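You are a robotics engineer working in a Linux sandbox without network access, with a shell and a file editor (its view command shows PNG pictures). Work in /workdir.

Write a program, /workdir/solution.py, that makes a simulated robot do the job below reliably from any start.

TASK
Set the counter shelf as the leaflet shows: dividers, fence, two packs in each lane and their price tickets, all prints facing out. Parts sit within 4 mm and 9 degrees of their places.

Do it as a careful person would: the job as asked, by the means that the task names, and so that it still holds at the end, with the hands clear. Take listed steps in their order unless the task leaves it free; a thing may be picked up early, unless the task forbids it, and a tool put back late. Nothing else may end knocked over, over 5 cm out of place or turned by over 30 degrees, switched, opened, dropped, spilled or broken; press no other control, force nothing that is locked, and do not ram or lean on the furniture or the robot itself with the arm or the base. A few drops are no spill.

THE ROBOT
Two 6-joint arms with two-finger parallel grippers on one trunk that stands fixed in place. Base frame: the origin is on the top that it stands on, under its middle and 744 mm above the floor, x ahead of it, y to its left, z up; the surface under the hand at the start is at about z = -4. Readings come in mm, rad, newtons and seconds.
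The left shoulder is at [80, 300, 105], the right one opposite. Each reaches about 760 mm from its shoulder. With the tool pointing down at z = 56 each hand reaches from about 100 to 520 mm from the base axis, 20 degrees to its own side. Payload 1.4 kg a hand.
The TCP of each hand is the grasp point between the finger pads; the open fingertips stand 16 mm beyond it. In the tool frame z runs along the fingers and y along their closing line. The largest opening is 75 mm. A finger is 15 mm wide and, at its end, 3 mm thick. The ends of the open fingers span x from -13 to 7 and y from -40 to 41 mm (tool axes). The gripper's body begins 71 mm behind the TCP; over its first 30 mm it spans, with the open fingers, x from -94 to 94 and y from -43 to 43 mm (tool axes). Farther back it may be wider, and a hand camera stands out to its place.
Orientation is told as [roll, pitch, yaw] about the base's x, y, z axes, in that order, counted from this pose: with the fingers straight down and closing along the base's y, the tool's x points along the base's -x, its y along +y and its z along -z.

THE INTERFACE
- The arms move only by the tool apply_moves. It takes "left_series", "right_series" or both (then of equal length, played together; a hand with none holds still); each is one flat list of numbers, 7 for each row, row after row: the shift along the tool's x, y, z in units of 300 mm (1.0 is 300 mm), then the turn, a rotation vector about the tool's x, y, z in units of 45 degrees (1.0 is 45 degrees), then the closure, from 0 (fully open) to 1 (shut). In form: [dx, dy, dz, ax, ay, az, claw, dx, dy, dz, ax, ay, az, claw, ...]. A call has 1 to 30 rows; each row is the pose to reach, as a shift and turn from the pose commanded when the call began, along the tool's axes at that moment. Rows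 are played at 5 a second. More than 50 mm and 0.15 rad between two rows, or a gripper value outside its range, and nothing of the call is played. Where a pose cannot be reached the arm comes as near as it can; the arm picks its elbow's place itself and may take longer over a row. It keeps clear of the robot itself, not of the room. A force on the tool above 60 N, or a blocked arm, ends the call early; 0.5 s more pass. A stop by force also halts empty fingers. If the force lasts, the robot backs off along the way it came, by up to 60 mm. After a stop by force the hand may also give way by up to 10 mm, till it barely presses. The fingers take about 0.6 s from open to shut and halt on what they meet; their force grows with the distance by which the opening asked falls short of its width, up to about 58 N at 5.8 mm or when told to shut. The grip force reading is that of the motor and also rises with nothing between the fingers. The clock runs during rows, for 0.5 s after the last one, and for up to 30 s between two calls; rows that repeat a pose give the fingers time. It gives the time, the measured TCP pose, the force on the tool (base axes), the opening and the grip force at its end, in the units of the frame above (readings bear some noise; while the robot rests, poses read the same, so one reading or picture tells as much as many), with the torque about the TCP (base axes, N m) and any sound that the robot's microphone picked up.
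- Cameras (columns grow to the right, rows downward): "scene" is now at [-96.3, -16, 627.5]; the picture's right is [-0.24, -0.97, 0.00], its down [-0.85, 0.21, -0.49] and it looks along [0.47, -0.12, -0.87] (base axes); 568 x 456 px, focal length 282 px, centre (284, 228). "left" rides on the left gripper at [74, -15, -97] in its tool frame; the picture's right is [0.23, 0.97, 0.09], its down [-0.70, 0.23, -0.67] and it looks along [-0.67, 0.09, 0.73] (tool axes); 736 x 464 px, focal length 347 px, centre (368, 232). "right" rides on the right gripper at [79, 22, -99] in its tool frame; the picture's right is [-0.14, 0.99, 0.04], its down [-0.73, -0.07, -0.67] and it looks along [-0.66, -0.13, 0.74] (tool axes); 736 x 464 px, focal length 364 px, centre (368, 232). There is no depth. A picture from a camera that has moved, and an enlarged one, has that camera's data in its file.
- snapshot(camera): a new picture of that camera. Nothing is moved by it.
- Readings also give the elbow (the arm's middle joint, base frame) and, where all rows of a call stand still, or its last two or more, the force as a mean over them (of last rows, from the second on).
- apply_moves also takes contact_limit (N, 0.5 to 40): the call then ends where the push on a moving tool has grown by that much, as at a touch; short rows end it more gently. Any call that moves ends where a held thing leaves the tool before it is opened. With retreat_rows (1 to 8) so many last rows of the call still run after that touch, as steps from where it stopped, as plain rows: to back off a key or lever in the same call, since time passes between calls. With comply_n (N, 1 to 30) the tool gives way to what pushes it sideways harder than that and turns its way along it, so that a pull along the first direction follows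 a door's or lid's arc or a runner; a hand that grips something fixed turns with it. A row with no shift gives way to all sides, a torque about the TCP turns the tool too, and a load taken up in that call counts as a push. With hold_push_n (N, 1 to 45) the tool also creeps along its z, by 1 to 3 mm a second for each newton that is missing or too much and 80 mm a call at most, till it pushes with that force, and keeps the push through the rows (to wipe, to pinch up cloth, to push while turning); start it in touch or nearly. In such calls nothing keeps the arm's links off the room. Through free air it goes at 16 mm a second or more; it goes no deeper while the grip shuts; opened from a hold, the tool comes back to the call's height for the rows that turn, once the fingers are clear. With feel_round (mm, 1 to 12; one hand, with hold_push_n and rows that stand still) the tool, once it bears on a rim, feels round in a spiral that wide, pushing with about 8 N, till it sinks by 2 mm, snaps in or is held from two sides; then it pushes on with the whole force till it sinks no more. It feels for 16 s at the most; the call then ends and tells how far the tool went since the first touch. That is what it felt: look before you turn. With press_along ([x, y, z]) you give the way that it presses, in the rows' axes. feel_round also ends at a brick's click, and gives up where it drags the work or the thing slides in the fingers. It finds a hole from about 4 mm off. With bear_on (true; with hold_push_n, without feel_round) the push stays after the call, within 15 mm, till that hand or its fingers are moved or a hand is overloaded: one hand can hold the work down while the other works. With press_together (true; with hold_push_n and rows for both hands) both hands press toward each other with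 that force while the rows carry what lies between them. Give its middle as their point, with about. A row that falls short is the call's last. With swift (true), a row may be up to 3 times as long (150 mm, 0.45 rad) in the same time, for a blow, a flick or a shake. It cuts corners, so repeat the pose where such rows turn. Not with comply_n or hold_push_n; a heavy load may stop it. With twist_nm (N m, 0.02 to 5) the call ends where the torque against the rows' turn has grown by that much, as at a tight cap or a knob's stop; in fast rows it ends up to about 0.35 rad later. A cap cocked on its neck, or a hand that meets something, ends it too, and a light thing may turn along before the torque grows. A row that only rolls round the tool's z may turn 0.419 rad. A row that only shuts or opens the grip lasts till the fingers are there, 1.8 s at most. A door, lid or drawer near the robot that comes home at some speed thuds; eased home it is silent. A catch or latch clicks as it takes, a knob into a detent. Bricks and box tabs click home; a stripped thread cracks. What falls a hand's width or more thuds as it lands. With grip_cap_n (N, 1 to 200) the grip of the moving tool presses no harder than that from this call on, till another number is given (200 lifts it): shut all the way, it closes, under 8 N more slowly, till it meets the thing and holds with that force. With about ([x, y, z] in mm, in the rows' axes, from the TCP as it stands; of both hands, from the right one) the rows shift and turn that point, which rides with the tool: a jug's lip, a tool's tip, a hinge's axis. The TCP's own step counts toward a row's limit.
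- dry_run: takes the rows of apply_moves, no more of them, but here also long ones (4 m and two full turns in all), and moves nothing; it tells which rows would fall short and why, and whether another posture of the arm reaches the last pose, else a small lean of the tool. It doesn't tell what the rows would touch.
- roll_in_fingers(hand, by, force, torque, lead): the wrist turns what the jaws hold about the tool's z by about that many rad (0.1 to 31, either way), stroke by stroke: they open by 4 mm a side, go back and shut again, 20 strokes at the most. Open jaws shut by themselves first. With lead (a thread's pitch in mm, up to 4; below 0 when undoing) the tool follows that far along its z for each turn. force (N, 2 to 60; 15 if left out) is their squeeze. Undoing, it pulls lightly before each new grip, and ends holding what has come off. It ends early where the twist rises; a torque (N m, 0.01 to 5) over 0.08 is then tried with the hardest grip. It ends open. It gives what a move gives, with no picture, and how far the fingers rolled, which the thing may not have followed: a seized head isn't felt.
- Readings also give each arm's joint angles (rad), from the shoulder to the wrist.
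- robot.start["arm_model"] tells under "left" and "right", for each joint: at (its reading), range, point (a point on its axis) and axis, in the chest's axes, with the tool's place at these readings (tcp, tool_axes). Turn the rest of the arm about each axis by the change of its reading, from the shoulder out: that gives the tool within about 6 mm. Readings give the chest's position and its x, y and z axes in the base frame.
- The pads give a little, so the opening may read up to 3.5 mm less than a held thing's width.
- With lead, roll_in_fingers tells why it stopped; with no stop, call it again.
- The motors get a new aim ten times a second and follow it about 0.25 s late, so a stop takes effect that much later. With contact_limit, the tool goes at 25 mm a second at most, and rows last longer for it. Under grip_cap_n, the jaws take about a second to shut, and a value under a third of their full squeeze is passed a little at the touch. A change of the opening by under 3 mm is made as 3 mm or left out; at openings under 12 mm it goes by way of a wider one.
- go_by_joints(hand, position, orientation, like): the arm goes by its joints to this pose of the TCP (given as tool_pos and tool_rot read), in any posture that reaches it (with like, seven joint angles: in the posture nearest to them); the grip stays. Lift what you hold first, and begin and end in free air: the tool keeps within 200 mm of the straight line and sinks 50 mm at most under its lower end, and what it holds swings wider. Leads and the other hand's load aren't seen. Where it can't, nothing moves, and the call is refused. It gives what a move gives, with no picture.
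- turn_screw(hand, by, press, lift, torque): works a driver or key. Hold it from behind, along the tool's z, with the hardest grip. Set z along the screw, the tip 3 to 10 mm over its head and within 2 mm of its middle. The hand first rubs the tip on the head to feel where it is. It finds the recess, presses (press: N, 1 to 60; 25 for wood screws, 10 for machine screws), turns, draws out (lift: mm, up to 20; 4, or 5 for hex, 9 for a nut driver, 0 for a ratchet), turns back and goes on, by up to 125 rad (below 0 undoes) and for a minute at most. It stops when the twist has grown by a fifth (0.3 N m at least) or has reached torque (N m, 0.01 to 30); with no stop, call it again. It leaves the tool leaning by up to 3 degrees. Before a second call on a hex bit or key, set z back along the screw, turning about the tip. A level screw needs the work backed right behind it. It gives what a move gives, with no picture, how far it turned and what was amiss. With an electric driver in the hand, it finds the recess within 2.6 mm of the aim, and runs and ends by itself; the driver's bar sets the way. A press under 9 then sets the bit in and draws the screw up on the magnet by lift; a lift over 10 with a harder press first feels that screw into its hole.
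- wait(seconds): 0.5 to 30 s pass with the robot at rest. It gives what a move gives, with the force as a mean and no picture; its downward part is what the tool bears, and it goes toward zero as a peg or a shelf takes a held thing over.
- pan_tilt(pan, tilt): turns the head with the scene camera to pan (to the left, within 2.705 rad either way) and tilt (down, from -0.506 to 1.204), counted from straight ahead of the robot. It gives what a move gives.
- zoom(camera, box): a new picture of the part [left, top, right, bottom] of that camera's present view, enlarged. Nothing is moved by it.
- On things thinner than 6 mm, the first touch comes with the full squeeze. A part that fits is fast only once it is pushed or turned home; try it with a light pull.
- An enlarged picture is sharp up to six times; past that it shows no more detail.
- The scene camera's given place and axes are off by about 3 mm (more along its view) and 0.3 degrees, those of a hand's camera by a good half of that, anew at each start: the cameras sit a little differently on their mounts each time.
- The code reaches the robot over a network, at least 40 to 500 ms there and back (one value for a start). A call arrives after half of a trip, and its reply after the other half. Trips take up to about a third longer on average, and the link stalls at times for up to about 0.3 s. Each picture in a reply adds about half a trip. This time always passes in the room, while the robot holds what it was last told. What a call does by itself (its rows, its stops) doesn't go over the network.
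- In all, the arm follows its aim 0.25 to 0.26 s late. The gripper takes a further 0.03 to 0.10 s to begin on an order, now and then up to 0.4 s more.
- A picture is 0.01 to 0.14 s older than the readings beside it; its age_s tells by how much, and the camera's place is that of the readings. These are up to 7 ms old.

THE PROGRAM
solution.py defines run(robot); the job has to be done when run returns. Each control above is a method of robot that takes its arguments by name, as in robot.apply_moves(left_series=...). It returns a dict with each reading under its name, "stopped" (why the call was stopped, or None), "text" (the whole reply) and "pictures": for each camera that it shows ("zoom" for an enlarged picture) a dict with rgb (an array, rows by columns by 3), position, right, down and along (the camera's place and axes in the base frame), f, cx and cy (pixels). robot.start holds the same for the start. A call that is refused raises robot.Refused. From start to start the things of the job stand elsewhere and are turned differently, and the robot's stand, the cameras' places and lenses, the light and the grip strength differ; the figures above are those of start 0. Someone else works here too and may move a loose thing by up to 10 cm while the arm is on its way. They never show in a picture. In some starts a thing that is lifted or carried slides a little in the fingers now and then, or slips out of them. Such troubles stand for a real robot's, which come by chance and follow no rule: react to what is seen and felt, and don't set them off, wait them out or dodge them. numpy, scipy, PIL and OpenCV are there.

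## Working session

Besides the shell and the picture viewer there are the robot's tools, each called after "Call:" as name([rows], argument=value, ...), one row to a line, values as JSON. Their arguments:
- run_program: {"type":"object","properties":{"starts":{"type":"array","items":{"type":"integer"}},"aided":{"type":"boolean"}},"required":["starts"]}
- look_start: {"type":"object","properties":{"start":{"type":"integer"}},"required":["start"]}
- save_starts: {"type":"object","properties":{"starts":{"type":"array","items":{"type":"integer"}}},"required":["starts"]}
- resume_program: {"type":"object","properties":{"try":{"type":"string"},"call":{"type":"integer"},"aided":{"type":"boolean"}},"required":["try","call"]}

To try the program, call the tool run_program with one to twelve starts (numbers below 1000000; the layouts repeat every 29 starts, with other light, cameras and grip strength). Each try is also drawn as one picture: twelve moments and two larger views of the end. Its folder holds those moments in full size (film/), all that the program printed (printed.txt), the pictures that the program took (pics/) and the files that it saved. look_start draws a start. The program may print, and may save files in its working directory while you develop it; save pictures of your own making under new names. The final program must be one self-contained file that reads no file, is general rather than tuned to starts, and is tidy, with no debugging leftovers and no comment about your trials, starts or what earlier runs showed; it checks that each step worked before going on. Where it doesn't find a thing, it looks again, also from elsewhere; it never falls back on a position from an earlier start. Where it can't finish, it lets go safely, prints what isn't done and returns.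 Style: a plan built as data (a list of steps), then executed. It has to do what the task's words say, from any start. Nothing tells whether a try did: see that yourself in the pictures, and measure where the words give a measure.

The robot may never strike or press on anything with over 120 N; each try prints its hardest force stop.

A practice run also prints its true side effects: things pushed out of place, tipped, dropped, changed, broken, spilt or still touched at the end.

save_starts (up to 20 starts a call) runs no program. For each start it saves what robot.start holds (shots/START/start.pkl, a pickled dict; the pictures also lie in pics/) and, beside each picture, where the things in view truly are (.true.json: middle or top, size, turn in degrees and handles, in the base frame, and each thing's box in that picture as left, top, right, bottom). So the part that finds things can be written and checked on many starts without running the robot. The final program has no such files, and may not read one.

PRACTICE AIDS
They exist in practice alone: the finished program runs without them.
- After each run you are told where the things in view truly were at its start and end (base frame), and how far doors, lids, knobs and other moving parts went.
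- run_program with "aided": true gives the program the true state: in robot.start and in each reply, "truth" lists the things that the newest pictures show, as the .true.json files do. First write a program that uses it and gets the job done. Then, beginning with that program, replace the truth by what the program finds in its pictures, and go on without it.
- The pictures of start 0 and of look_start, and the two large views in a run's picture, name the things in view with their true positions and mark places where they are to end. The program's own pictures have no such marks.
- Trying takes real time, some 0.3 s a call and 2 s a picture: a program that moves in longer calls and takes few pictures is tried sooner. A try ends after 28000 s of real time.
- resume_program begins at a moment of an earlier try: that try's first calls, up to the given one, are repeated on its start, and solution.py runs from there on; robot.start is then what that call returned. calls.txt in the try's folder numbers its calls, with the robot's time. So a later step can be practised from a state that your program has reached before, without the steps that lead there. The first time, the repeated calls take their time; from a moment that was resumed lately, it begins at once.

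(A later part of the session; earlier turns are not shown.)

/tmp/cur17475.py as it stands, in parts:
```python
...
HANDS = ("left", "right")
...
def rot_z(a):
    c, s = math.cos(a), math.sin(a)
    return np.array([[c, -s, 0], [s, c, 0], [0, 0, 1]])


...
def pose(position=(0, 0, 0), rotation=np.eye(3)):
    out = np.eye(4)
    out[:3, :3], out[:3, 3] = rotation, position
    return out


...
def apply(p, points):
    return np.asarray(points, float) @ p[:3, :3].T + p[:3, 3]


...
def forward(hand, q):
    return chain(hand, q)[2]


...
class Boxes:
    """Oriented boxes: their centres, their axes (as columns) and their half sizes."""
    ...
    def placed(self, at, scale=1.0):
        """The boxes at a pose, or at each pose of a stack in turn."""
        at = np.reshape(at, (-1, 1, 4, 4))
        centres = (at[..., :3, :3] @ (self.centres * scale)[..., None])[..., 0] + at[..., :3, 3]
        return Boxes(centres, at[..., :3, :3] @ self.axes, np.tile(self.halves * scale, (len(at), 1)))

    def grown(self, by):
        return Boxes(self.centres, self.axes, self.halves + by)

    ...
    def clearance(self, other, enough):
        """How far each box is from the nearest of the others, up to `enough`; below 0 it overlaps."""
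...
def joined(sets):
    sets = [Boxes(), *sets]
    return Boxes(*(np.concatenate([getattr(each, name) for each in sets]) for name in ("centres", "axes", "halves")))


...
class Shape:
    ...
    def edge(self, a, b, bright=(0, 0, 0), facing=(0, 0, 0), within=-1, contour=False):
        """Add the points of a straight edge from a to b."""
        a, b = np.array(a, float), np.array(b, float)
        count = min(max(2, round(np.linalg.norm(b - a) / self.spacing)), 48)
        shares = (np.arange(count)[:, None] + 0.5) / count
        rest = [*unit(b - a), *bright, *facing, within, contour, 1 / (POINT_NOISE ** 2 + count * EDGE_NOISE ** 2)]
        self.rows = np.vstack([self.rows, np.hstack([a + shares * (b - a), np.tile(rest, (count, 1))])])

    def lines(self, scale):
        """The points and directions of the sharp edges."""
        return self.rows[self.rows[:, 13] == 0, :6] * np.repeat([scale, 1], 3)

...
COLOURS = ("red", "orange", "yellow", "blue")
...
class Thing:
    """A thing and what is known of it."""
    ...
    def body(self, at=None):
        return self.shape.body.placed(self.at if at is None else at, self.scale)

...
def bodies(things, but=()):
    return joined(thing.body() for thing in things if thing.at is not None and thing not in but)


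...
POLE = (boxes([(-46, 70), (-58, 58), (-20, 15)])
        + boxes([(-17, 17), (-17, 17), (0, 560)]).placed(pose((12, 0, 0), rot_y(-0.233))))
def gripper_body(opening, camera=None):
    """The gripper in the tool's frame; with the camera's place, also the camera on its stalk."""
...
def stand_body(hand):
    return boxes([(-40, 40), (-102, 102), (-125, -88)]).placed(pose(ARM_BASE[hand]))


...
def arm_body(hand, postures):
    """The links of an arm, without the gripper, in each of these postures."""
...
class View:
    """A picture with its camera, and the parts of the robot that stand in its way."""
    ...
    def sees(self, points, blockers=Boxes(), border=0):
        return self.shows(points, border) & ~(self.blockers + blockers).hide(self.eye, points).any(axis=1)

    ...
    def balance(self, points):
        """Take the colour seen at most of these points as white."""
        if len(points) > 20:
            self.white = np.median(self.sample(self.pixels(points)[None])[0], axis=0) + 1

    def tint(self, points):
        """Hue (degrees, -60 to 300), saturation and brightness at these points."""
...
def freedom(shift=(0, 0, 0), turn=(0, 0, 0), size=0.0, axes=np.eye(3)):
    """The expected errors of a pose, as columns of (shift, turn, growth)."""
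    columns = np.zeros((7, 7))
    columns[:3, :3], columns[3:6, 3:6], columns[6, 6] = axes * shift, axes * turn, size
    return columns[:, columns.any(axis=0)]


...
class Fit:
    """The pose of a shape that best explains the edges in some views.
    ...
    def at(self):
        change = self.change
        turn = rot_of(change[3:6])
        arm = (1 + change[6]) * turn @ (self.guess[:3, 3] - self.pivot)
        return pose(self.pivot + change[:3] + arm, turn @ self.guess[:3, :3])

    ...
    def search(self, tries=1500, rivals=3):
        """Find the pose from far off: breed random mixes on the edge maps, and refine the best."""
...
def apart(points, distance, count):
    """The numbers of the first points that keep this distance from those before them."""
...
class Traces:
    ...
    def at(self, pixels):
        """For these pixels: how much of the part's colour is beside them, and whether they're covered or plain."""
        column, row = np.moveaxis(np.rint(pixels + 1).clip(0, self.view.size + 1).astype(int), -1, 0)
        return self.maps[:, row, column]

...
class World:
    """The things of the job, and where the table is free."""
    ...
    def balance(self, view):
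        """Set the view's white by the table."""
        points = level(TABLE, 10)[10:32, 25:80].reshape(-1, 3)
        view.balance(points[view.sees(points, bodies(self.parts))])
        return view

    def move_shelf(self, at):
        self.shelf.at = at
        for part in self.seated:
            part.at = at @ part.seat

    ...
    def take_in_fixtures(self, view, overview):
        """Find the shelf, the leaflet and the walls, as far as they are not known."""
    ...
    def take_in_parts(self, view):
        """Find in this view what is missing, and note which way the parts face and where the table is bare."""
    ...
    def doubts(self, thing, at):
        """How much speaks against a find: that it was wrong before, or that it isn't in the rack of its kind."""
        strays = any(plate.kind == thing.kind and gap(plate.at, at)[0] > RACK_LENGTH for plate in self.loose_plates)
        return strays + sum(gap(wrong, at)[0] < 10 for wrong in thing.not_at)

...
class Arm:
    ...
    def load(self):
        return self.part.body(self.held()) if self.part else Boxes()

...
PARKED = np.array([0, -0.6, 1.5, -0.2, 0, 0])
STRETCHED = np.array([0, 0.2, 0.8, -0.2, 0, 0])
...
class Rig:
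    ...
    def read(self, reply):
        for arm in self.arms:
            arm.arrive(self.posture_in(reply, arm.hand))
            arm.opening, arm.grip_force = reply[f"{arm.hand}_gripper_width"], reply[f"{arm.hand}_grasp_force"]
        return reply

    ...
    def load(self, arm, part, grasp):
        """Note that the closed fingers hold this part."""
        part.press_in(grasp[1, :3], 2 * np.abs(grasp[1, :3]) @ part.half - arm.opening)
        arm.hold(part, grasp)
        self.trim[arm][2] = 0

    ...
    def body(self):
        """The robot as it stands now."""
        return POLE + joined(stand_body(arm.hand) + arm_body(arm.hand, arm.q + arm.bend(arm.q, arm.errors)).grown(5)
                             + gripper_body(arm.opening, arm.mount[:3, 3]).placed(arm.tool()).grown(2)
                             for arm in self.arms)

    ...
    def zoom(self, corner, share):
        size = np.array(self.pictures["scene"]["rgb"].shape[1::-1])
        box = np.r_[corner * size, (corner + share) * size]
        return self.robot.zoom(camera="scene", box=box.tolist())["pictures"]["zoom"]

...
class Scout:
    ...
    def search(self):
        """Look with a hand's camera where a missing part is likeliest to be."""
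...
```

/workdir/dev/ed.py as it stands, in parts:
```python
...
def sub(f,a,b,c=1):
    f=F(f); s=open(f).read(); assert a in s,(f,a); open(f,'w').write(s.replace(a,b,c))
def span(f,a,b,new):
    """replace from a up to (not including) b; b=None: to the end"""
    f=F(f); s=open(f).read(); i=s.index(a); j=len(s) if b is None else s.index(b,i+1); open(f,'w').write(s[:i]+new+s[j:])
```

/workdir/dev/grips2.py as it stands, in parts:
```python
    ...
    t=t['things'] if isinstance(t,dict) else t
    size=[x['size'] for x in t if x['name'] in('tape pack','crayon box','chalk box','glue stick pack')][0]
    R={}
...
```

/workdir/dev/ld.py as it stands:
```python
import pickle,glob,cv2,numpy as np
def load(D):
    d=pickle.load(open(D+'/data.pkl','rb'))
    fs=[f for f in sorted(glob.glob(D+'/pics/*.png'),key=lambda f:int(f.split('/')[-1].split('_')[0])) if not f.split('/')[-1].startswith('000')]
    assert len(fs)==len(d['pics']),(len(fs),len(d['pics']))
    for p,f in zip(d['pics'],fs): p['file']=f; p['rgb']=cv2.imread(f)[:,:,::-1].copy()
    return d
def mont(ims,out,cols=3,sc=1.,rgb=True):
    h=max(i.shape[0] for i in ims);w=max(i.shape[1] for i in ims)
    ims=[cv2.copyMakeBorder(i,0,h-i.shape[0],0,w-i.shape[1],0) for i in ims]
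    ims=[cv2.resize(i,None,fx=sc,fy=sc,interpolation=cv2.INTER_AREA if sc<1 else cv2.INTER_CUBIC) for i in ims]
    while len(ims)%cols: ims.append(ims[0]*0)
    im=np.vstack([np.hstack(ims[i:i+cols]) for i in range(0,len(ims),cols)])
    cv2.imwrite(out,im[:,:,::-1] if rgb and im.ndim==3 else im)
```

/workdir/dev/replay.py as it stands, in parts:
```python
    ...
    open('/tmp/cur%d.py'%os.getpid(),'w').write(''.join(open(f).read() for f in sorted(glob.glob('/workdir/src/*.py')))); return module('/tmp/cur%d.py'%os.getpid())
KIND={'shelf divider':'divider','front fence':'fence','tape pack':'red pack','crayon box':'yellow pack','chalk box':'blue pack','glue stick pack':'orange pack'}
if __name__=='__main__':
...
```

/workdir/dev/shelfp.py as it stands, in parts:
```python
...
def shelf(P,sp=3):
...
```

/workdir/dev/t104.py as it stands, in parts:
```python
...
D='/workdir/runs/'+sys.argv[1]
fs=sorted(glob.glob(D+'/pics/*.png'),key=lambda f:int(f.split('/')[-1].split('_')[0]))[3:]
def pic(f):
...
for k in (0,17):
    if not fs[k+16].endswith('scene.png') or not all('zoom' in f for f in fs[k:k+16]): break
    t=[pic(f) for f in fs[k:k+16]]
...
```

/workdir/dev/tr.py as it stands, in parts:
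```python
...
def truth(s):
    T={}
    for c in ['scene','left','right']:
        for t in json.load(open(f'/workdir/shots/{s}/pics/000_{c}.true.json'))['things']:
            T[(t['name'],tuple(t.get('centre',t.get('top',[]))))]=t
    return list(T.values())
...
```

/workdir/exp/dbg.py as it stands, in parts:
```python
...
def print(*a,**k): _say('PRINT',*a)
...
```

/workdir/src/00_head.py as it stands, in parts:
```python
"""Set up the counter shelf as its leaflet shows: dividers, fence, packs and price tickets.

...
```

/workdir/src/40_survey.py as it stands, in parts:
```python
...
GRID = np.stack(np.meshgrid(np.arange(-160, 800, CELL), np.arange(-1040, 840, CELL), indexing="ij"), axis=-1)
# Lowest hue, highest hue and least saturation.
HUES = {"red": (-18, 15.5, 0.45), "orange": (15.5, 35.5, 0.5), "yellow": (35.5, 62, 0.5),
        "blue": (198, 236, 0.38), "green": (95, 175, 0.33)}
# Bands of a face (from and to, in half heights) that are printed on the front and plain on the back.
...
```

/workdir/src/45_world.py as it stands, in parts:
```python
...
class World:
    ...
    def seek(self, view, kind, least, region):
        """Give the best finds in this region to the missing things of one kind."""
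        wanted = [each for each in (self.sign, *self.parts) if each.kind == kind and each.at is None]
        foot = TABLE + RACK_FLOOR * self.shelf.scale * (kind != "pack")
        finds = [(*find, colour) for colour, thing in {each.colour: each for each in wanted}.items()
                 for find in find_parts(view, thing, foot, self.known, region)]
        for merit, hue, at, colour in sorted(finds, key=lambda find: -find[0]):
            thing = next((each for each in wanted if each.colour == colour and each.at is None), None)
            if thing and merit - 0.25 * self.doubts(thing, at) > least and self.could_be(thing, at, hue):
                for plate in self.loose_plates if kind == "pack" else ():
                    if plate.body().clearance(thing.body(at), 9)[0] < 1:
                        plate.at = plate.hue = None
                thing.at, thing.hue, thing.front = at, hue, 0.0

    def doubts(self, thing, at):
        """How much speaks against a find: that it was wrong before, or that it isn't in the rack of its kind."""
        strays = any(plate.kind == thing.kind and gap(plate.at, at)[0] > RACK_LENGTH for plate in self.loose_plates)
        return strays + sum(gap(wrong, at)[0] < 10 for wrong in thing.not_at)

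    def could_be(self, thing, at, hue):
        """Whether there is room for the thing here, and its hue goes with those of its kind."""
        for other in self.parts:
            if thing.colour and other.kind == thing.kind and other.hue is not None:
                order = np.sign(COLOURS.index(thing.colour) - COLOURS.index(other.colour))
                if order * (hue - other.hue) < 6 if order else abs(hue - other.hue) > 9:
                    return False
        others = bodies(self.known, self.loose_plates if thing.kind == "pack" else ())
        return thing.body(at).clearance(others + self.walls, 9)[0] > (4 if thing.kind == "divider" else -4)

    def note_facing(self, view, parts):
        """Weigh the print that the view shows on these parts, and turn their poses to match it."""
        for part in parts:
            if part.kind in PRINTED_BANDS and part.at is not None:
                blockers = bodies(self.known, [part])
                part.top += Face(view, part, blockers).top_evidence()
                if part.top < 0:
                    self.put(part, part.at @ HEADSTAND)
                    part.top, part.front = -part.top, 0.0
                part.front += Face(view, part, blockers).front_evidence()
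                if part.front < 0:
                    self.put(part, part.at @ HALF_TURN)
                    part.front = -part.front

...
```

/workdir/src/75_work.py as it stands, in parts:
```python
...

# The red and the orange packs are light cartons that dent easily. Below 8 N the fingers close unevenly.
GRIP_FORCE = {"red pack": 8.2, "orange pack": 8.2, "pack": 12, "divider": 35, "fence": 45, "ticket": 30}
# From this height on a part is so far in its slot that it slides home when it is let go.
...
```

View /workdir/v/t0.png

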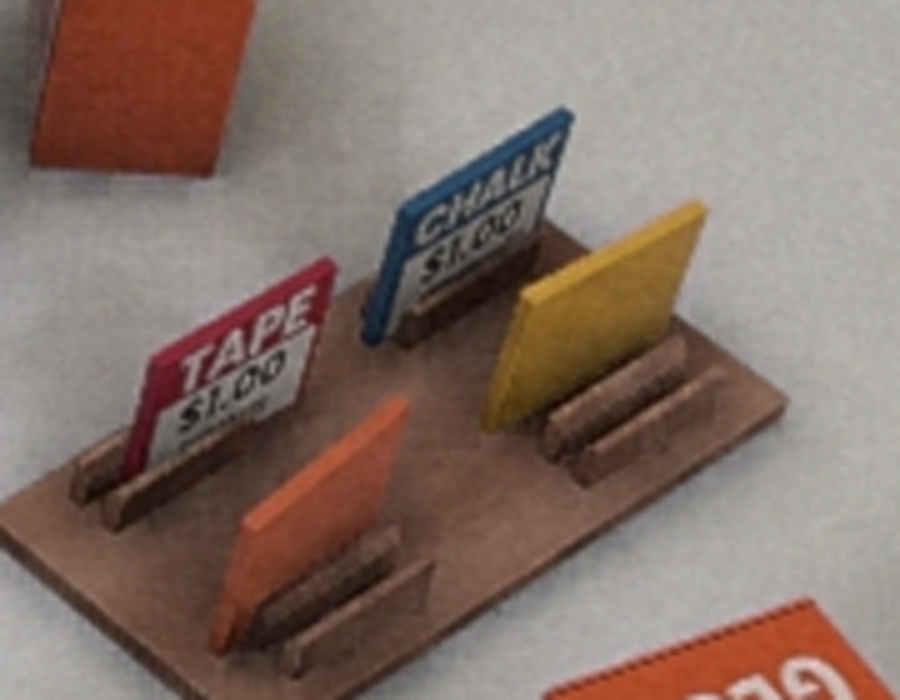

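```bash
cd /workdir; ls dev/cache | head; ls dev/cache | wc -l; ls shots | wc -l; ls runs | wc -l; for r in runs/*; do [ -d $r/pics ] && echo $r; done | wc -l; df -h . | tail -1; cat dev/lib.py | head -40; cat dev/sv.py | head -30
```

```text
faces.pkl
fall0.pkl
fall1.pkl
fall10.pkl
fall11.pkl
fall12.pkl
fall13.pkl
fall14.pkl
fall15.pkl
fall16.pkl
144
39
212
208
/dev/vda        252G   32G   50G  39% /
import sys,glob,os,time; sys.path.insert(0,'/workdir/dev'); os.chdir('/workdir')
from ld import *
for _f in sorted(glob.glob('/workdir/src/*.py')): exec(compile(open(_f).read(),_f,'exec'))
np.set_printoptions(precision=2,suppress=True,linewidth=200)
def draw(view,pts,im=None,col=(255,0,255),k=1):
    if im is None: im=cv2.resize(view.rgb.clip(0,255).astype(np.uint8),None,fx=k,fy=k,interpolation=cv2.INTER_CUBIC)
    for u in (view.pixels(pts)+.5)*k-.5: cv2.circle(im,tuple(np.rint(u*16).astype(int).clip(-1e6,1e6).astype(int)),10,col,-1,cv2.LINE_AA,4)
    return im
def scat(x,y,c=None,w=260,h=200,title=''):
    im=np.full((h,w,3),255,np.uint8); x=np.array(x,float); y=np.array(y,float); cv2.rectangle(im,(0,0),(w-1,h-1),(0,0,0))
    fx=lambda v:int(10+(v-x.min())/(np.ptp(x)+1e-9)*(w-20)); fy=lambda v:int(h-18-(v-y.min())/(np.ptp(y)+1e-9)*(h-36))
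    cv2.line(im,(fx(0),0),(fx(0),h),(200,200,200)) if x.min()<0<x.max() else 0; cv2.line(im,(0,fy(0)),(w,fy(0)),(200,200,200)) if y.min()<0<y.max() else 0
    for i in range(len(x)): cv2.circle(im,(fx(x[i]),fy(y[i])),2,(255,0,0) if c is None or c[i]>0 else (0,0,255),-1)
    cv2.putText(im,f'{title} y {y.min():.1f}..{y.max():.1f}',(3,12),0,.4,(0,0,0)); cv2.putText(im,f'x {x.min():.2f}..{x.max():.2f}',(3,h-4),0,.4,(0,0,0)); return im
def wire(view,B,im,col=(255,0,255),k=1):
    for c in B.corners():
        if view.local(c)[:,2].min()<10: continue
        u=((view.pixels(c)+.5)*k-.5)*16
        for i in range(8):
            for b in (1,2,4):
                if not i&b: cv2.line(im,tuple(map(int,u[i])),tuple(map(int,u[i|b])),col,1,cv2.LINE_AA,4)
    return im
def img(view,k=1): return cv2.resize(view.rgb.clip(0,255).astype(np.uint8),None,fx=k,fy=k,interpolation=cv2.INTER_CUBIC if k>1 else cv2.INTER_AREA)
def qread(r,h):
    j=r[h+'_joint angles']; g=1 if h=='left' else -1
    return np.array([-g*j[0],j[1],j[3],j[4],g*(j[5]-math.pi/2),g*j[6]])
from lib import *
RUNS={}
for D in sorted(glob.glob('runs/01[3456]_start*')):
    s=int(D.split('start')[1])
    if D!='runs/013_start7' and os.path.exists(D+'/data.pkl'): RUNS[s%29]=D
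def mosaic(s,n='A'):
    f=f'dev/cache/m{s}{n}.pkl'
    if os.path.exists(f): return pickle.load(open(f,'rb'))
    d=load(RUNS[s]); w=[p for p in d['pics'] if p['tag']=='whole'+n or (n=='A' and p['tag']=='whole')]
    if not w: return None
    ts=[p for p in d['pics'] if p['tag']=='tile'+n or (n=='A' and p['tag']=='tile')]
    m=dict(ts[0]); m['rgb']=np.vstack([np.hstack([t['rgb'] for t in ts[j*4:j*4+4]]) for j in range(4)]); m['whole']=w[0]
    pickle.dump(m,open(f,'wb')); return m
if __name__=='__main__':
    os.makedirs('dev/cache',exist_ok=True)
    from tr import truth
    A={}
    for s,D in sorted(RUNS.items()):
        T={(t['name'],tuple(t['centre'])):t for t in truth(s)}
        for p in pickle.load(open(D+'/data.pkl','rb'))['pics']:
            for t in p['truth'] or []: T[t['name'],tuple(t.get('centre',t.get('top')))]=t
        A[s]=list(T.values()); mosaic(s); mosaic(s,'B')
        n=lambda k:sum(k in t['name'] for t in A[s])
        print(s,n('divider'),n('ticket'),n('pack')+n('box'),n('top'),n('tester'),[(*map(int,t['centre'][:2]),int(t['yaw']),*map(int,t['size'])) for t in A[s] if t['name']=='leaflet'],{t['name'] for t in A[s] if not any(k in t['name'] for k in('divider','ticket','pack','box','top','tester','leaflet','shelf','fence'))})
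    pickle.dump(A,open('dev/truth.pkl','wb'))
else: TRUTH=pickle.load(open('dev/truth.pkl','rb'))
```

```bash
cd /workdir; cat > dev/hu.py <<'E'
"""hues of packs and tickets at their true places, in each start's first mosaic"""
from lib import *
import json
TRUTH=pickle.load(open('dev/truth.pkl','rb'))
KIND={'shelf divider':'divider','front fence':'fence','tape pack':'red pack','crayon box':'yellow pack','chalk box':'blue pack','glue stick pack':'orange pack'}
def pic(f):
    p=json.load(open(f[:-4]+'.json')); p['rgb']=cv2.imread(f)[:,:,::-1].copy(); return p
def mosaics(D):
    fs=sorted(glob.glob(D+'/pics/*.png'),key=lambda f:int(f.split('/')[-1].split('_')[0]))[3:]
    for k in (0,17):
        if len(fs)<k+17 or not fs[k+16].endswith('scene.png') or not all('zoom' in f for f in fs[k:k+16]): break
        t=[pic(f) for f in fs[k:k+16]]
        yield {**t[0],'rgb':np.vstack([np.hstack([t[4*r+c]['rgb'] for c in range(4)]) for r in range(4)])},pic(fs[k+16])
RUNS={}
for D in sorted(glob.glob('runs/*_start*')):
    if len(glob.glob(D+'/pics/*zoom.png'))>16: RUNS[int(D.split('start')[1])]=D
def name(t): return KIND.get(t['name'],t['name'].replace(' price',''))
def robot_body(q): return POLE+joined(stand_body(h)+arm_body(h,q).grown(5)+gripper_body(75,np.array([76,0,-98.])).placed(forward(h,q)).grown(2) for h in HANDS)
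if __name__=='__main__':
  for s,D in sorted(RUNS.items())[int(sys.argv[1])::2]:
    m=next(mosaics(D),None)
    if m is None: continue
    w=World(); v=w.balance(View(m[0],blockers=robot_body(PARKED))); T=TRUTH[s%29]
    sh=[t for t in T if t['name']=='counter shelf' and 'centre' in t][0]; k=sh['size'][0]/285.6
    out={}
    for t in T:
        n=name(t)
        if 'centre' not in t or not n.endswith(('pack','ticket')) or n.split()[0] not in COLOURS: continue
        p=Thing(n.split()[1],n.split()[0]); p.scale=k
        f=max((Fit([v],p.shape,pose(t['centre'],rot_z(math.radians(t['yaw']))),k,freedom((4,4,2),(0,0,.02))).search(300,2) for _ in range(1)),key=lambda f:f.support)
        if f.support<.6 or f.seen<.4*len(p.shape.lines(1))*.5: continue
        low=-.85 if p.kind=='pack' else .7
        P=apply(f.at,np.array(list(itertools.product(np.linspace(-.88,.88,12),(-.8,0,.8) if p.kind=='pack' else (0,),np.linspace(low,.95,5))))*p.half)
        h,sa,br=v.tint(P[v.sees(P)]); ok=sa>.45
        if ok.sum()>10: out.setdefault(n,[]).append((round(float(np.median(h[ok])),1),round(float(np.median(sa[ok])),2),round(float(np.median(br[ok])),2)))
    print(json.dumps([s,v.white.round().tolist(),out]),flush=True)
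E
cd dev; (OMP_NUM_THREADS=1 python hu.py 0 > /tmp/hu0.txt 2>&1 &  OMP_NUM_THREADS=1 python hu.py 1 > /tmp/hu1.txt 2>&1; wait); tail -n 2 /tmp/hu0.txt; wc -l /tmp/hu?.txt
```

```text
[109, [160.0, 149.0, 132.0], {"red pack": [[6.3, 0.78, 0.88], [6.2, 0.79, 0.89]], "red ticket": [[-1.7, 0.65, 0.83]], "yellow pack": [[45.6, 0.79, 0.8], [47.0, 0.81, 0.9]], "yellow ticket": [[43.4, 0.7, 1.17]], "blue pack": [[218.1, 0.63, 0.68], [219.4, 0.59, 1.04]], "blue ticket": [[216.2, 0.57, 0.83]], "orange ticket": [[20.6, 0.72, 0.94]]}]
[111, [174.0, 163.0, 157.0], {"red pack": [[-3.3, 0.7, 0.96], [-3.9, 0.65, 0.74]], "red ticket": [[-3.8, 0.63, 0.75]], "yellow pack": [[52.1, 0.76, 0.97], [48.9, 0.68, 0.93]], "yellow ticket": [[42.0, 0.72, 0.99]], "blue pack": [[221.5, 0.6, 0.93]], "blue ticket": [[212.4, 0.58, 0.65]], "orange pack": [[17.5, 0.65, 0.92]]}]
   43 /tmp/hu0.txt
   41 /tmp/hu1.txt
   84 total
```

```bash
cd /workdir; cat > /tmp/h.py <<'E'
import json,numpy as np
R=sorted(json.loads(l) for f in('/tmp/hu0.txt','/tmp/hu1.txt') for l in open(f) if l[0]=='[')
N=[c+' '+k for k in('pack','ticket') for c in('red','orange','yellow','blue')]
A=np.array([[np.median([x[0] for x in o[n]]) if n in o else np.nan for n in N] for s,w,o in R])
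np.set_printoptions(precision=1,suppress=True,linewidth=200)
print(N)
for q in (0,3,10,50,90,97,100): print(q,np.nanpercentile(A,q,axis=0))
print('n',np.isfinite(A).sum(0),'sd',np.nanstd(A,0))
print(np.ma.corrcoef(np.ma.masked_invalid(A).T).round(2))
for k,nm in ((1,'sat'),(2,'bright')):
  B=np.array([[np.min([x[k] for x in o[n]]) if n in o else np.nan for n in N] for s,w,o in R]); print(nm,[np.nanpercentile(B,q,axis=0).round(2).tolist() for q in (0,10,50)])
for (s,w,o),a in zip(R,A):
    if np.nanmax(np.abs(a-np.nanmedian(A,0)))>6.5: print(s,w,a)
E
python /tmp/h.py 2>/dev/null
```

```text
['red pack', 'orange pack', 'yellow pack', 'blue pack', 'red ticket', 'orange ticket', 'yellow ticket', 'blue ticket']
0 [-14.1  13.2  38.7 207.8  -9.3  14.4  38.3 208.9]
3 [ -9.6  15.5  40.4 210.7  -7.9  16.1  39.6 210.8]
10 [ -7.1  17.   41.6 211.8  -6.1  17.2  41.2 212.7]
50 [  1.4  23.5  46.8 216.6   4.6  22.9  46.2 216.9]
90 [ 10.5  29.4  50.5 221.2  12.1  29.6  50.  221.4]
97 [ 14.7  31.3  51.4 222.4  13.8  31.1  51.5 223.6]
100 [ 15.3  32.   52.9 225.2  15.5  32.3  52.8 223.8]
n [78 77 81 81 79 37 76 77] sd [7.1 4.6 3.4 3.7 7.  4.9 3.5 3.5]
[[1.0 1.01 0.35 0.37 0.23 0.34 0.22 0.29]
 [1.01 1.0 0.32 0.32 0.21 0.33 0.22 0.27]
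 [0.35 0.32 1.0 0.88 -0.01 0.1 0.0 0.07]
 [0.37 0.32 0.88 1.0 0.05 0.23 0.02 0.26]
 [0.23 0.21 -0.01 0.05 1.0 1.12 0.95 0.92]
 [0.34 0.33 0.1 0.23 1.12 1.0 1.15 1.2]
 [0.22 0.22 0.0 0.02 0.95 1.15 1.0 0.88]
 [0.29 0.27 0.07 0.26 0.92 1.2 0.88 1.0]]
sat [[0.5, 0.61, 0.58, 0.51, 0.6, 0.63, 0.64, 0.53], [0.59, 0.68, 0.67, 0.56, 0.65, 0.66, 0.69, 0.56], [0.69, 0.75, 0.76, 0.62, 0.74, 0.79, 0.8, 0.61]]
bright [[0.52, 0.65, 0.69, 0.49, 0.63, 0.77, 0.72, 0.51], [0.63, 0.76, 0.78, 0.54, 0.73, 0.83, 0.88, 0.62], [0.74, 0.89, 0.91, 0.68, 0.85, 1.0, 1.02, 0.76]]
1 [146.0, 147.0, 156.0] [ 11.9  29.1  49.4 220.8   4.8   nan  46.7 218.2]
2 [141.0, 140.0, 138.0] [ -7.   18.   42.2 211.9  -9.3   nan  39.5 210.6]
3 [179.0, 170.0, 155.0] [ -8.9  18.6   nan 215.6  -6.4   nan  39.9 213.4]
5 [190.0, 181.0, 177.0] [  1.7  23.2  44.5 213.6  -4.9  19.1  43.  212.6]
6 [151.0, 154.0, 131.0] [  9.6  28.4  41.9 217.7  11.8   nan  50.2 223.1]
7 [214.0, 196.0, 206.0] [ -6.5  17.   46.9 217.3  -4.3  18.9  42.2 212.9]
8 [132.0, 136.0, 127.0] [ -5.8  19.3  44.  211.8  11.7   nan  52.8 219.7]
9 [133.0, 134.0, 117.0] [  7.7  26.   38.7 210.3   5.2   nan  46.5 217.9]
10 [142.0, 145.0, 146.0] [  9.   27.4  46.  215.3  12.4  29.9  50.  221.5]
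11 [149.0, 150.0, 134.0] [  nan  30.9  44.  214.2  -1.4  21.8  44.5 214.7]
15 [158.0, 160.0, 165.0] [  9.2  27.4  41.6 211.1   5.7   nan  47.9 215.9]
16 [130.0, 129.0, 111.0] [ 15.3  32.   48.1 220.1   9.4   nan  48.3 220.7]
22 [127.0, 122.0, 121.0] [ -3.2   nan  42.6 213.1  14.2  31.2  52.6 222.1]
29 [114.0, 130.0, 141.0] [  8.7  27.6  51.9 221.6  -1.1  20.5   nan   nan]
32 [196.0, 195.0, 173.0] [ -5.2  21.    nan 219.1   8.6   nan  46.8 218.2]
37 [197.0, 170.0, 150.0] [  2.6  23.7  48.4 216.1  -2.9   nan  45.6 213.8]
39 [138.0, 139.0, 127.0] [ -0.1  21.4  46.7 217.4  -2.1  20.1  41.1 213.5]
42 [189.0, 173.0, 152.0] [ -8.7  16.4  42.  214.4  -5.2  17.2  40.9 214.3]
44 [169.0, 162.0, 142.0] [ 10.3  28.4  49.  220.6   9.    nan  48.4 220.3]
46 [170.0, 175.0, 183.0] [ -8.6  15.6  43.  213.2  -6.9  16.1  39.2 211.1]
47 [137.0, 136.0, 133.0] [  4.7   nan  48.2 218.2  -7.9  17.6  43.2 213.5]
48 [177.0, 162.0, 154.0] [ 13.4  31.1  43.3 215.9   8.6   nan  47.4 219.4]
49 [162.0, 143.0, 146.0] [ -5.5  19.5  42.  213.    7.5   nan  47.4 217.9]
51 [137.0, 141.0, 144.0] [  1.6   nan  42.8 213.3  12.5  30.4  51.6 223.2]
52 [148.0, 136.0, 116.0] [ 14.9  30.1  51.5 225.2  12.1  28.7  49.2 223.8]
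53 [191.0, 173.0, 146.0] [  8.3  24.7  44.  220.4  13.1   nan  48.9 223.7]
54 [149.0, 158.0, 136.0] [  5.7  24.9  48.8 216.6  14.1   nan  50.8 219.1]
55 [164.0, 162.0, 151.0] [ -2.6  21.   42.7 214.7  11.6   nan  49.4 221.9]
56 [153.0, 146.0, 141.0] [ -3.5  21.1  46.9 217.8  -3.2   nan  42.4 214.4]
62 [131.0, 126.0, 116.0] [ 14.8  32.   52.9 222.8  11.8  28.9  49.1 221.2]
63 [132.0, 137.0, 128.0] [ -5.7  18.9  50.6 219.7   3.7  24.3  45.7 216.9]
64 [184.0, 176.0, 158.0] [ -5.2  19.1  42.8 213.7   4.6   nan  46.4 217.3]
65 [176.0, 179.0, 144.0] [ -4.1  17.5  50.9 224.1  15.5  32.3  51.  223.7]
66 [170.0, 156.0, 150.0] [  4.3  24.4  41.5 212.2  -2.1   nan  44.  215. ]
67 [158.0, 154.0, 146.0] [ -7.3  16.7  46.8 219.7  -4.6   nan  41.6 215.6]
68 [182.0, 179.0, 167.0] [  8.4  27.5  50.4 217.9  -5.6  17.9  40.2 210.7]
69 [189.0, 181.0, 159.0] [  nan  19.1  49.4 219.1  12.2  29.4  49.6 219.4]
70 [211.0, 183.0, 171.0] [ -8.   16.8  40.2 207.8  10.8   nan  49.4 216.2]
71 [189.0, 184.0, 180.0] [ -0.7  22.4  49.7 219.4  -7.8  16.7  40.8 210.9]
73 [150.0, 147.0, 148.0] [  8.4  27.   47.1 217.9  -3.    nan  43.9 214.6]
74 [147.0, 149.0, 136.0] [  8.   27.5  51.  221.8  -4.4   nan  42.3 215.1]
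75 [242.0, 233.0, 196.0] [ 11.   28.7  50.2 219.7   8.6  26.2  46.7 220. ]
76 [169.0, 154.0, 136.0] [ -2.5   nan  51.2 221.   -6.1  18.8  44.4 215.5]
77 [157.0, 156.0, 157.0] [ -9.9  15.5  40.5 211.7   8.7   nan  48.6 218.8]
78 [151.0, 152.0, 141.0] [ 14.4  31.3  45.1 216.4   2.    nan  42.2 215. ]
86 [170.0, 179.0, 167.0] [  9.3  28.4  45.7 215.2  11.    nan  48.9 218.5]
87 [178.0, 180.0, 157.0] [ -6.3  16.9  42.8 215.6   nan  22.9   nan   nan]
101 [153.0, 151.0, 149.0] [ nan 30.  46.8  nan  nan  nan  nan  nan]
102 [172.0, 152.0, 135.0] [  2.6  23.5  42.2 216.6  -7.1   nan  41.9 216.3]
103 [149.0, 134.0, 135.0] [  7.7  27.9  49.  219.4  -3.1   nan  45.4 216.3]
104 [179.0, 177.0, 176.0] [-12.   13.2  41.9 211.1  -8.8  14.4  38.3 208.9]
105 [116.0, 114.0, 110.0] [  8.8   nan  40.3 212.7   5.1  25.1  47.6 219. ]
106 [128.0, 126.0, 123.0] [ 14.1  31.3  48.6 221.   -0.7   nan  41.8 214.5]
107 [179.0, 157.0, 136.0] [-14.1  14.2  40.5 214.1   7.1   nan  46.3 219.8]
108 [174.0, 186.0, 180.0] [  4.9  25.7  44.8 213.4  -6.3  17.1  41.4 210.9]
110 [127.0, 138.0, 130.0] [  6.4  24.8  46.8 216.3  12.1  28.4  49.9 220.7]
111 [174.0, 163.0, 157.0] [ -3.6  17.5  50.5 221.5  -3.8   nan  42.  212.4]
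```

```bash
cd /workdir; cat dev/ed.py; grep -n "has_colour\|paint(\|\.hue\b" src/*.py | grep -v "^src/40\|^src/45"; sed -n '/^class Thing/,$p' src/22_things.py
```

```text
import glob
def F(f): return glob.glob(f'/workdir/src/{f}*')[0] if f[0].isdigit() else '/workdir/'+f
def sub(f,a,b,c=1):
    f=F(f); s=open(f).read(); assert a in s,(f,a); open(f,'w').write(s.replace(a,b,c))
def span(f,a,b,new):
    """replace from a up to (not including) b; b=None: to the end"""
    f=F(f); s=open(f).read(); i=s.index(a); j=len(s) if b is None else s.index(b,i+1); open(f,'w').write(s[:i]+new+s[j:])
src/22_things.py:110:        self.hue, self.failed_grips, self.not_at = None, [], []
src/42_fallen.py:28:        colour = has_colour(tint, part.paint, 5) * 1.0
src/42_fallen.py:29:        if part.colour and part.hue is not None and part.hue < 90:
src/42_fallen.py:31:            colour *= np.clip(2.5 - np.abs(hue - part.hue) / 8, 0, 1)
src/74_scout.py:233:                    and paint(view, part, part.at, blockers, 6)[0] < 0.5):
src/74_scout.py:258:        coloured = shaded or any(paint(view, part, fit.at, blockers, 6)[0] > 0.5 for view in views)
class Thing:
    """A thing and what is known of it."""

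    def __init__(self, kind, colour=None, at=None, scale=1.0):
        self.kind, self.colour, self.at, self.scale = kind, colour, at, scale
        self.paint = colour or ("green" if kind in ("fence", "sign", "shelf") else "white")
        self.hue, self.failed_grips, self.not_at = None, [], []
        self.front, self.top = 0.0, math.inf  # how sure it is which side is its front, and which its top
        self.last = None  # where it was before it got lost
        self.seat = None  # its pose in the shelf's frame, once it is in there
        self.give = np.zeros(3)  # how far it is pressed in along each axis
        self.likenesses = (np.eye(4), HALF_TURN) if kind in ("divider", "fence") else (np.eye(4),)
        if kind in ("shelf", "leaflet"):
            self.shape = shelf_shape() if kind == "shelf" else leaflet_shape()
        else:
            self.size = PLATE_SIZE.get(kind) or (52, 38, PACK_HEIGHT[colour])
            self.shape = box_shape(self.size, 8.5 * (kind == "divider"))
        if kind == "fence":
            for side, (z, bright) in itertools.product((-1, 1), FENCE_STRIPE):
                self.shape.edge((-134, 1.85 * side, z), (134, 1.85 * side, z), (0, 0, bright), (0, side, 0))

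    def __str__(self):
        return f"{self.colour} {self.kind}" if self.colour in COLOURS else self.kind

    @property
    def half(self):
        return self.shape.body.halves[0] * self.scale

    def body(self, at=None):
        return self.shape.body.placed(self.at if at is None else at, self.scale)

    def ways_to_rest(self, at):
        """The poses that it may have there: in a slot, a plate is home, or rides on the rim with one end."""
        if self.seat is None or self.kind not in SLOT_DEPTH or rest_of(at) is not UPRIGHT:
            return [at]
        home = pose((*at[:2, 3], TABLE + SEAT_LEVEL * self.scale + self.half[2]), rot_z(yaw_of(at)))
        rise = SLOT_DEPTH[self.kind] * self.scale / 2
        return [home, *(home @ pose(UP * rise, rot_y(end * rise / self.half[0])) for end in (-1, 1))]

    def press_in(self, axis, by):
        """Note that a carton has become so much narrower along this axis."""
        if self.kind == "pack":
            self.give = np.maximum(self.give + by * np.abs(axis).round(), 0)
            self.shape = box_shape(self.size - self.give / self.scale)


def bodies(things, but=()):
    return joined(thing.body() for thing in things if thing.at is not None and thing not in but)
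```

```bash
cd /workdir; cat > dev/hb.py <<'E'
"""survey benchmark on the scene mosaics of every start: hb.py part [starts]"""
from hu import *
sel=list(map(int,sys.argv[2:])) or sorted(RUNS)
for s in sel[int(sys.argv[1])::2]:
    w=World(); t0=time.process_time()
    for (m,whole),q in zip(mosaics(RUNS[s]),(PARKED,STRETCHED)):
        if w.lanes and not w.missing: break
        v=w.balance(View(m,blockers=robot_body(q))); f=f'dev/cache/fix{s}.pkl'
        if not w.lanes and os.path.exists(f):
            at,k,lat,lk,w.lanes,wl=pickle.load(open(f,'rb')); w.move_shelf(at); w.leaflet.at,w.leaflet.scale=lat,lk; w.walls=Boxes(); w.walls.__dict__.update(wl)
            for t in (w.shelf,*w.parts): t.scale=k
        w.take_in_fixtures(v,View(whole,blockers=robot_body(q)))
        if w.lanes:
            pickle.dump((w.shelf.at,w.shelf.scale,w.leaflet.at,w.leaflet.scale,w.lanes,vars(w.walls)),open(f,'wb')); w.take_in_parts(v)
    T=[t for t in TRUTH[s%29] if 'centre' in t]; bad=[]
    for p in w.parts:
        if p.at is None: continue
        c=[np.linalg.norm(p.at[:2,3]-t['centre'][:2]) for t in T if name(t)==str(p)]
        near=min(T,key=lambda t:np.linalg.norm(p.at[:2,3]-t['centre'][:2])); d=np.linalg.norm(p.at[:2,3]-near['centre'][:2])
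        full=len(c)>={'divider':3,'pack':2}.get(p.kind,1)
        if (full and min(c)>22) or (d<15 and name(near)!=str(p) and name(near).endswith(p.kind)): bad.append((str(p),p.at[:2,3].round().tolist(),name(near),round(d)))
    print(s,'missing',[str(p) for p in w.missing],'WRONG '+str(bad) if bad else '',round(time.process_time()-t0),flush=True)
E
cd dev; (OMP_NUM_THREADS=1 python hb.py 0 > /tmp/hbA0.txt 2>&1 &  OMP_NUM_THREADS=1 python hb.py 1 > /tmp/hbA1.txt 2>&1 &) ; sleep 60; cat /tmp/hbA?.txt
```

```text
0 missing ['yellow ticket', 'blue ticket']  10
2 missing []  10
4 missing [] WRONG [('red pack', [141.0, 430.0], 'red pack', 37)] 10
6 missing []  10
8 missing []  10
10 missing []  9
1 missing []  10
3 missing [] WRONG [('yellow pack', [92.0, -552.0], 'yellow pack', 26)] 12
5 missing []  10
7 missing ['red pack']  12
9 missing []  11
```

```bash
cd /workdir; cat > /tmp/e.py <<'E'
import sys; sys.path.insert(0,'/workdir/dev')
from ed import *
sub('40','''# Lowest hue, highest hue and least saturation.
HUES = {"red": (-18, 15.5, 0.45), "orange": (15.5, 35.5, 0.5), "yellow": (35.5, 62, 0.5),
''','''# Lowest hue, highest hue and least saturation. Red and orange overlap; there only a comparison tells them apart.
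HUES = {"red": (-22, 19, 0.45), "orange": (10, 35.5, 0.5), "yellow": (35.5, 62, 0.5),
''')
span('45','''        for merit, hue, at, colour in sorted(finds, key=lambda find: -find[0]):''','''    def doubts''','''        finds.sort(key=lambda find: -find[0])
        while match := next(((thing, at, hue) for merit, hue, at, colour in finds for thing in wanted
                             if thing.colour == colour and thing.at is None
                             and merit - 0.25 * self.doubts(thing, at) > least
                             and self.hue_suits(thing, hue) and self.has_room(thing, at)), None):
            thing, at, hue = match
            for plate in self.loose_plates if kind == "pack" else ():
                if plate.body().clearance(thing.body(at), 9)[0] < 1:
                    plate.at = plate.hue = None
            thing.at, thing.hue, thing.front = at, hue, 0.0

''')
span('45','''    def could_be''','''    def note_facing''','''    def hue_suits(self, thing, hue):
        """Whether the hue is of the thing's colour and of no other, going by those found on things of its kind."""
        found = [(other.colour, other.hue) for other in self.parts
                 if other.kind == thing.kind and other.hue is not None]

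        def suits(colour):
            steps = [(np.sign(COLOURS.index(colour) - COLOURS.index(other)), hue - seen) for other, seen in found]
            return (HUES[colour][0] < hue < HUES[colour][1]
                    and all(order * step > 4 if order else abs(step) < 9 for order, step in steps))

        return thing.colour is None or list(filter(suits, COLOURS)) == [thing.colour]

    def has_room(self, thing, at):
        others = bodies(self.known, self.loose_plates if thing.kind == "pack" else ())
        return thing.body(at).clearance(others + self.walls, 9)[0] > (4 if thing.kind == "divider" else -4)

''')
E
python /tmp/e.py; grep -n "could_be\|^COLOURS" src/*.py; python --version; sed -n 1,60p src/42_fallen.py
```

```text
src/22_things.py:9:COLOURS = ("red", "orange", "yellow", "blue")
Python 3.13.15


# ---------------------------------------------------------------------------
# Finding a part that may lie anyhow
# ---------------------------------------------------------------------------

# How far a part may end from where it fell, and at which heights over the table it is likely to rest.
BOUNCE, RESTING_HEIGHTS = 230.0, (0, 0, 0, RACK_FLOOR, SHELF_FLOOR, RACK_TOP)


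def silhouette(view, body):
    """The pixels of a view that these boxes cover."""
    mask = np.zeros(view.size[::-1], np.uint8)
    for corners in body.corners():
        if view.local(corners)[:, 2].min() > 5:
            cv2.fillConvexPoly(mask, cv2.convexHull(np.rint(view.pixels(corners)).astype(np.int32)), 1)
    return mask > 0


class Traces:
    """What one view shows that might be a part, beside the known things."""

    def __init__(self, view, part, known):
        self.view, self.part = view, part
        self.lines = np.random.default_rng(0).permutation(part.shape.lines(part.scale))
        self.face = np.array(list(itertools.product((-0.7, -0.25, 0.25, 0.7), (0,), (-0.55, 0, 0.55)))) * part.half
        hue, saturation, _ = tint = view.tint(view.eye + 100 * view.rays(np.indices(view.size).T))
        colour = has_colour(tint, part.paint, 5) * 1.0
        if part.colour and part.hue is not None and part.hue < 90:
            colour *= np.clip(0.45 + 3 * (saturation - HUES[part.colour][2]), 0, 1)
            colour *= np.clip(2.5 - np.abs(hue - part.hue) / 8, 0, 1)
        standing = joined(thing.body()[1:2] if thing.kind == "shelf" else thing.body() for thing in known)
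        alike = standing[np.array([thing.paint == part.paint for thing in known])]
        self.colour = ndimage.grey_opening(colour, 2) * ~silhouette(view, alike.grown(2) + view.blockers)
        plain = (colour > 0) & (view.edge_maps.min(axis=0) > 10) | (part.paint != "white")
        maps = [ndimage.maximum_filter(self.colour, 7), silhouette(view, standing + view.blockers), plain]
        self.maps = np.stack([np.pad(each, 1, constant_values=rim) for each, rim in zip(maps, (0, 1, 1))])

    def at(self, pixels):
        """For these pixels: how much of the part's colour is beside them, and whether they're covered or plain."""
        column, row = np.moveaxis(np.rint(pixels + 1).clip(0, self.view.size + 1).astype(int), -1, 0)
        return self.maps[:, row, column]

    def merits(self, poses, reach, count):
        """How well the part's edges, at each of these poses, run along edges of its colour."""
        view, half, lines = self.view, self.part.half, self.lines[:count]
        middles, turns = poses[:, None, :3, 3], poses[:, :3, :3].transpose(0, 2, 1)
        points, eye = middles + lines[:, :3] @ turns, (view.eye - middles) @ poses[:, :3, :3]
        pixels = view.pixels(points)
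        colour, covered, _ = self.at(pixels)
        near = view.nearness(pixels, view.pixels(points + lines[:, 3:] @ turns) - pixels, reach)
        plain = self.at(view.pixels(middles + self.face @ turns))[1:].max(axis=0).mean(axis=1, keepdims=True)
        plain[np.abs(unit(eye)[..., 1]) < 0.45] = 0.9
        facing = (eye / half * np.trunc(1.01 * lines[:, :3] / half) > 1).any(axis=2)
        return np.average(np.maximum(plain * colour * (0.2 + 0.8 * near), 0.25 * covered), 1, facing + 1e-6)

    def looks(self, fit):
        """For the points of a fit's edges and of its face that are in sight, how well each looks like the part."""
        side = unit(self.view.eye - fit.at[:3, 3]) @ fit.at[:3, 1]
        face = apply(fit.at, self.face + (0, 4 * np.sign(side), 0))
```

```bash
cd /workdir; cat > /tmp/e.py <<'E'
import sys; sys.path.insert(0,'/workdir/dev')
from ed import *
span('45','''        while match :=''','''    def doubts''','''        for _ in wanted:
            for (merit, hue, at, colour), thing in itertools.product(finds, wanted):
                if (thing.colour == colour and thing.at is None and merit - 0.25 * self.doubts(thing, at) > least
                        and self.hue_suits(thing, hue) and self.has_room(thing, at)):
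                    self.note_find(thing, at, hue)
                    break

    def note_find(self, thing, at, hue):
        """Note where a thing stands. A plate that seemed to stand inside a pack was only the pack's edge."""
        for plate in self.loose_plates if thing.kind == "pack" else ():
            if plate.body().clearance(thing.body(at), 9)[0] < 1:
                plate.at = None
        thing.at, thing.hue, thing.front = at, hue, 0.0

''')
sub('45','''        found = [(other.colour, other.hue) for other in self.parts
                 if other.kind == thing.kind and other.hue is not None]
''','''        found = [(other.colour, other.hue) for other in self.known if other.kind == thing.kind]
''')
E
python /tmp/e.py; sleep 330; cat /tmp/hbA?.txt | wc -l
```

```text
86
```

```bash
cd /workdir/dev; sleep 75; cat /tmp/hbA?.txt | wc -l; grep -h WRONG /tmp/hbA?.txt | cut -c1-260; pgrep -f hb.py; (OMP_NUM_THREADS=1 python hb.py 0 > /tmp/hbB0.txt 2>&1 &  OMP_NUM_THREADS=1 python hb.py 1 > /tmp/hbB1.txt 2>&1; wait); diff <(cat /tmp/hbA?.txt | sed 's/ [0-9]*$//' | sort -n) <(cat /tmp/hbB?.txt | sed 's/ [0-9]*$//'| sort -n) | grep '^[<>]' | cut -c1-200
```

```text
95
4 missing [] WRONG [('red pack', [141.0, 430.0], 'red pack', 37)] 10
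48 missing ['orange pack', 'orange ticket'] WRONG [('yellow ticket', [225.0, 20.0], 'divider', 9)] 12
62 missing [] WRONG [('red pack', [134.0, 431.0], 'red pack', 39)] 9
3 missing [] WRONG [('yellow pack', [92.0, -552.0], 'yellow pack', 26)] 12
104 missing ['orange ticket'] WRONG [('red ticket', [267.0, -568.0], 'orange ticket', 9)] 12
< 11 missing [] 
> 11 missing ['red pack'] 
< 104 missing ['orange ticket'] WRONG [('red ticket', [267.0, -568.0], 'orange ticket', 9)]
> 104 missing [] 
```

```bash
cd /workdir; wc -l /tmp/hbB?.txt; pgrep -f hb.py; grep -h "^11 \|^48 \|^104 " /tmp/hbB?.txt; cat /tmp/hbB?.txt | grep -vc "missing \[\]"; sed -n '/def seek/,/def note_facing/p' src/45_world.py
```

```text
  48 /tmp/hbB0.txt
  47 /tmp/hbB1.txt
  95 total
48 missing ['orange pack', 'orange ticket'] WRONG [('yellow ticket', [225.0, 20.0], 'divider', 9)] 6
11 missing ['red pack']  7
104 missing []  9
22
    def seek(self, view, kind, least, region):
        """Give the best finds in this region to the missing things of one kind."""
        wanted = [each for each in (self.sign, *self.parts) if each.kind == kind and each.at is None]
        foot = TABLE + RACK_FLOOR * self.shelf.scale * (kind != "pack")
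        finds = [(*find, colour) for colour, thing in {each.colour: each for each in wanted}.items()
                 for find in find_parts(view, thing, foot, self.known, region)]
        finds.sort(key=lambda find: -find[0])
        for _ in wanted:
            for (merit, hue, at, colour), thing in itertools.product(finds, wanted):
                if (thing.colour == colour and thing.at is None and merit - 0.25 * self.doubts(thing, at) > least
                        and self.hue_suits(thing, hue) and self.has_room(thing, at)):
                    self.note_find(thing, at, hue)
                    break

    def note_find(self, thing, at, hue):
        """Note where a thing stands. A plate that seemed to stand inside a pack was only the pack's edge."""
        for plate in self.loose_plates if thing.kind == "pack" else ():
            if plate.body().clearance(thing.body(at), 9)[0] < 1:
                plate.at = None
        thing.at, thing.hue, thing.front = at, hue, 0.0

    def doubts(self, thing, at):
        """How much speaks against a find: that it was wrong before, or that it isn't in the rack of its kind."""
        strays = any(plate.kind == thing.kind and gap(plate.at, at)[0] > RACK_LENGTH for plate in self.loose_plates)
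        return strays + sum(gap(wrong, at)[0] < 10 for wrong in thing.not_at)

    def hue_suits(self, thing, hue):
        """Whether the hue is of the thing's colour and of no other, going by those found on things of its kind."""
        found = [(other.colour, other.hue) for other in self.known if other.kind == thing.kind]

        def suits(colour):
            steps = [(np.sign(COLOURS.index(colour) - COLOURS.index(other)), hue - seen) for other, seen in found]
            return (HUES[colour][0] < hue < HUES[colour][1]
                    and all(order * step > 4 if order else abs(step) < 9 for order, step in steps))

        return thing.colour is None or list(filter(suits, COLOURS)) == [thing.colour]

    def has_room(self, thing, at):
        others = bodies(self.known, self.loose_plates if thing.kind == "pack" else ())
        return thing.body(at).clearance(others + self.walls, 9)[0] > (4 if thing.kind == "divider" else -4)

    def note_facing(self, view, parts):
```

```bash
cd /workdir/dev; cat > hc.py <<'E'
import sys; A=sys.argv[1:]; sys.argv=['x','0',A[0]]
import hu, lib
fp=lib.find_parts
def fp2(view,thing,*a):
    r=fp(view,thing,*a)
    if str(thing) in A[1:]:
        r2=sorted(r,key=lambda x:-x[0]); out=[]
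        for m,h,at in r2:
            if all(lib.np.linalg.norm(at[:2,3]-o[2])>15 for o in out): out.append((round(m,2),round(h,1),at[:2,3].round().tolist()))
        print('   ',thing,out[:5])
    return r
lib.find_parts=fp2
exec(open('dev/hb.py').read())
for p in w.parts[4:]: print(p,p.at is not None and p.at[:2,3].round(),p.hue and round(p.hue,1),end='; ')
print([(name(t),t['centre'][:2]) for t in T if name(t) in A[1:]])
E
python hc.py 11 'red pack'; python hc.py 48 'orange pack' 'yellow ticket' 'orange ticket'
```

```text
    red pack [(0.82, 14.3, [483.0, -403.0]), (0.46, 20.3, [245.0, -516.0]), (0.45, 19.7, [249.0, -469.0]), (0.41, 19.9, [234.0, -476.0]), (0.4, 20.2, [243.0, -496.0])]
    red pack [(0.52, 19.7, [249.0, -469.0]), (0.48, 19.8, [227.0, -438.0]), (0.47, 20.3, [245.0, -515.0]), (0.45, 20.4, [212.0, -473.0]), (0.45, 19.7, [233.0, -475.0])]
11 missing ['red pack']  8
red pack [ 483. -403.] 14.3; orange pack [ 130. -129.] 30.7; yellow pack [ 170. -393.] 44.3; blue pack [413. -24.] 214.0; red pack False None; orange pack [ 324. -680.] 31.0; yellow pack [ 145. -549.] 43.7; blue pack [457.  80.] 214.4; red ticket [ 254. -498.] -1.5; orange ticket [ 292. -495.] 21.8; yellow ticket [ 270. -570.] 44.5; blue ticket [ 301. -589.] 214.6; [('red pack', [479.0, -406.0]), ('red pack', [444.0, -265.0])]
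    orange pack [(0.9, 31.1, [141.0, -554.0]), (0.75, 29.7, [124.0, -514.0]), (0.72, 28.9, [140.0, -527.0]), (0.59, 14.1, [164.0, -462.0]), (0.51, 12.6, [156.0, 119.0])]
    orange pack [(0.63, 13.8, [137.0, -436.0]), (0.55, 28.4, [128.0, -504.0]), (0.49, 13.9, [158.0, -450.0]), (0.47, 29.1, [133.0, -525.0]), (0.45, 27.5, [139.0, -490.0])]
    orange ticket [(0.77, 27.3, [260.0, -530.0]), (0.21, 26.9, [235.0, -494.0]), (0.14, 18.3, [282.0, -465.0]), (0.13, 15.6, [264.0, -426.0]), (0.1, 10.4, [266.0, -443.0])]
    yellow ticket [(0.8, 48.5, [225.0, 20.0]), (0.76, 48.2, [226.0, -12.0]), (0.72, 47.5, [310.0, -520.0]), (0.58, 48.6, [218.0, 74.0]), (0.56, 46.5, [284.0, -468.0])]
    orange ticket [(0.77, 27.3, [260.0, -530.0]), (0.02, 23.7, [242.0, -515.0]), (0.0, 0.0, [233.0, -503.0])]
48 missing ['orange pack', 'orange ticket'] WRONG [('yellow ticket', [225.0, 20.0], 'divider', 9)] 8
red pack [ 171. -472.] 14.1; orange pack [ 141. -554.] 31.1; yellow pack [ 397. -432.] 43.4; blue pack [362.  18.] 216.1; red pack [164. 121.] 12.5; orange pack False None; yellow pack [ 239. -601.] 43.2; blue pack [421.  61.] 216.0; red ticket [ 267. -444.] 8.7; orange ticket False None; yellow ticket [225.  20.] 48.5; blue ticket [ 303. -440.] 219.3; [('yellow ticket', [312.0, -519.0]), ('orange pack', [439.0, -160.0]), ('orange pack', [142.0, -553.0])]
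```

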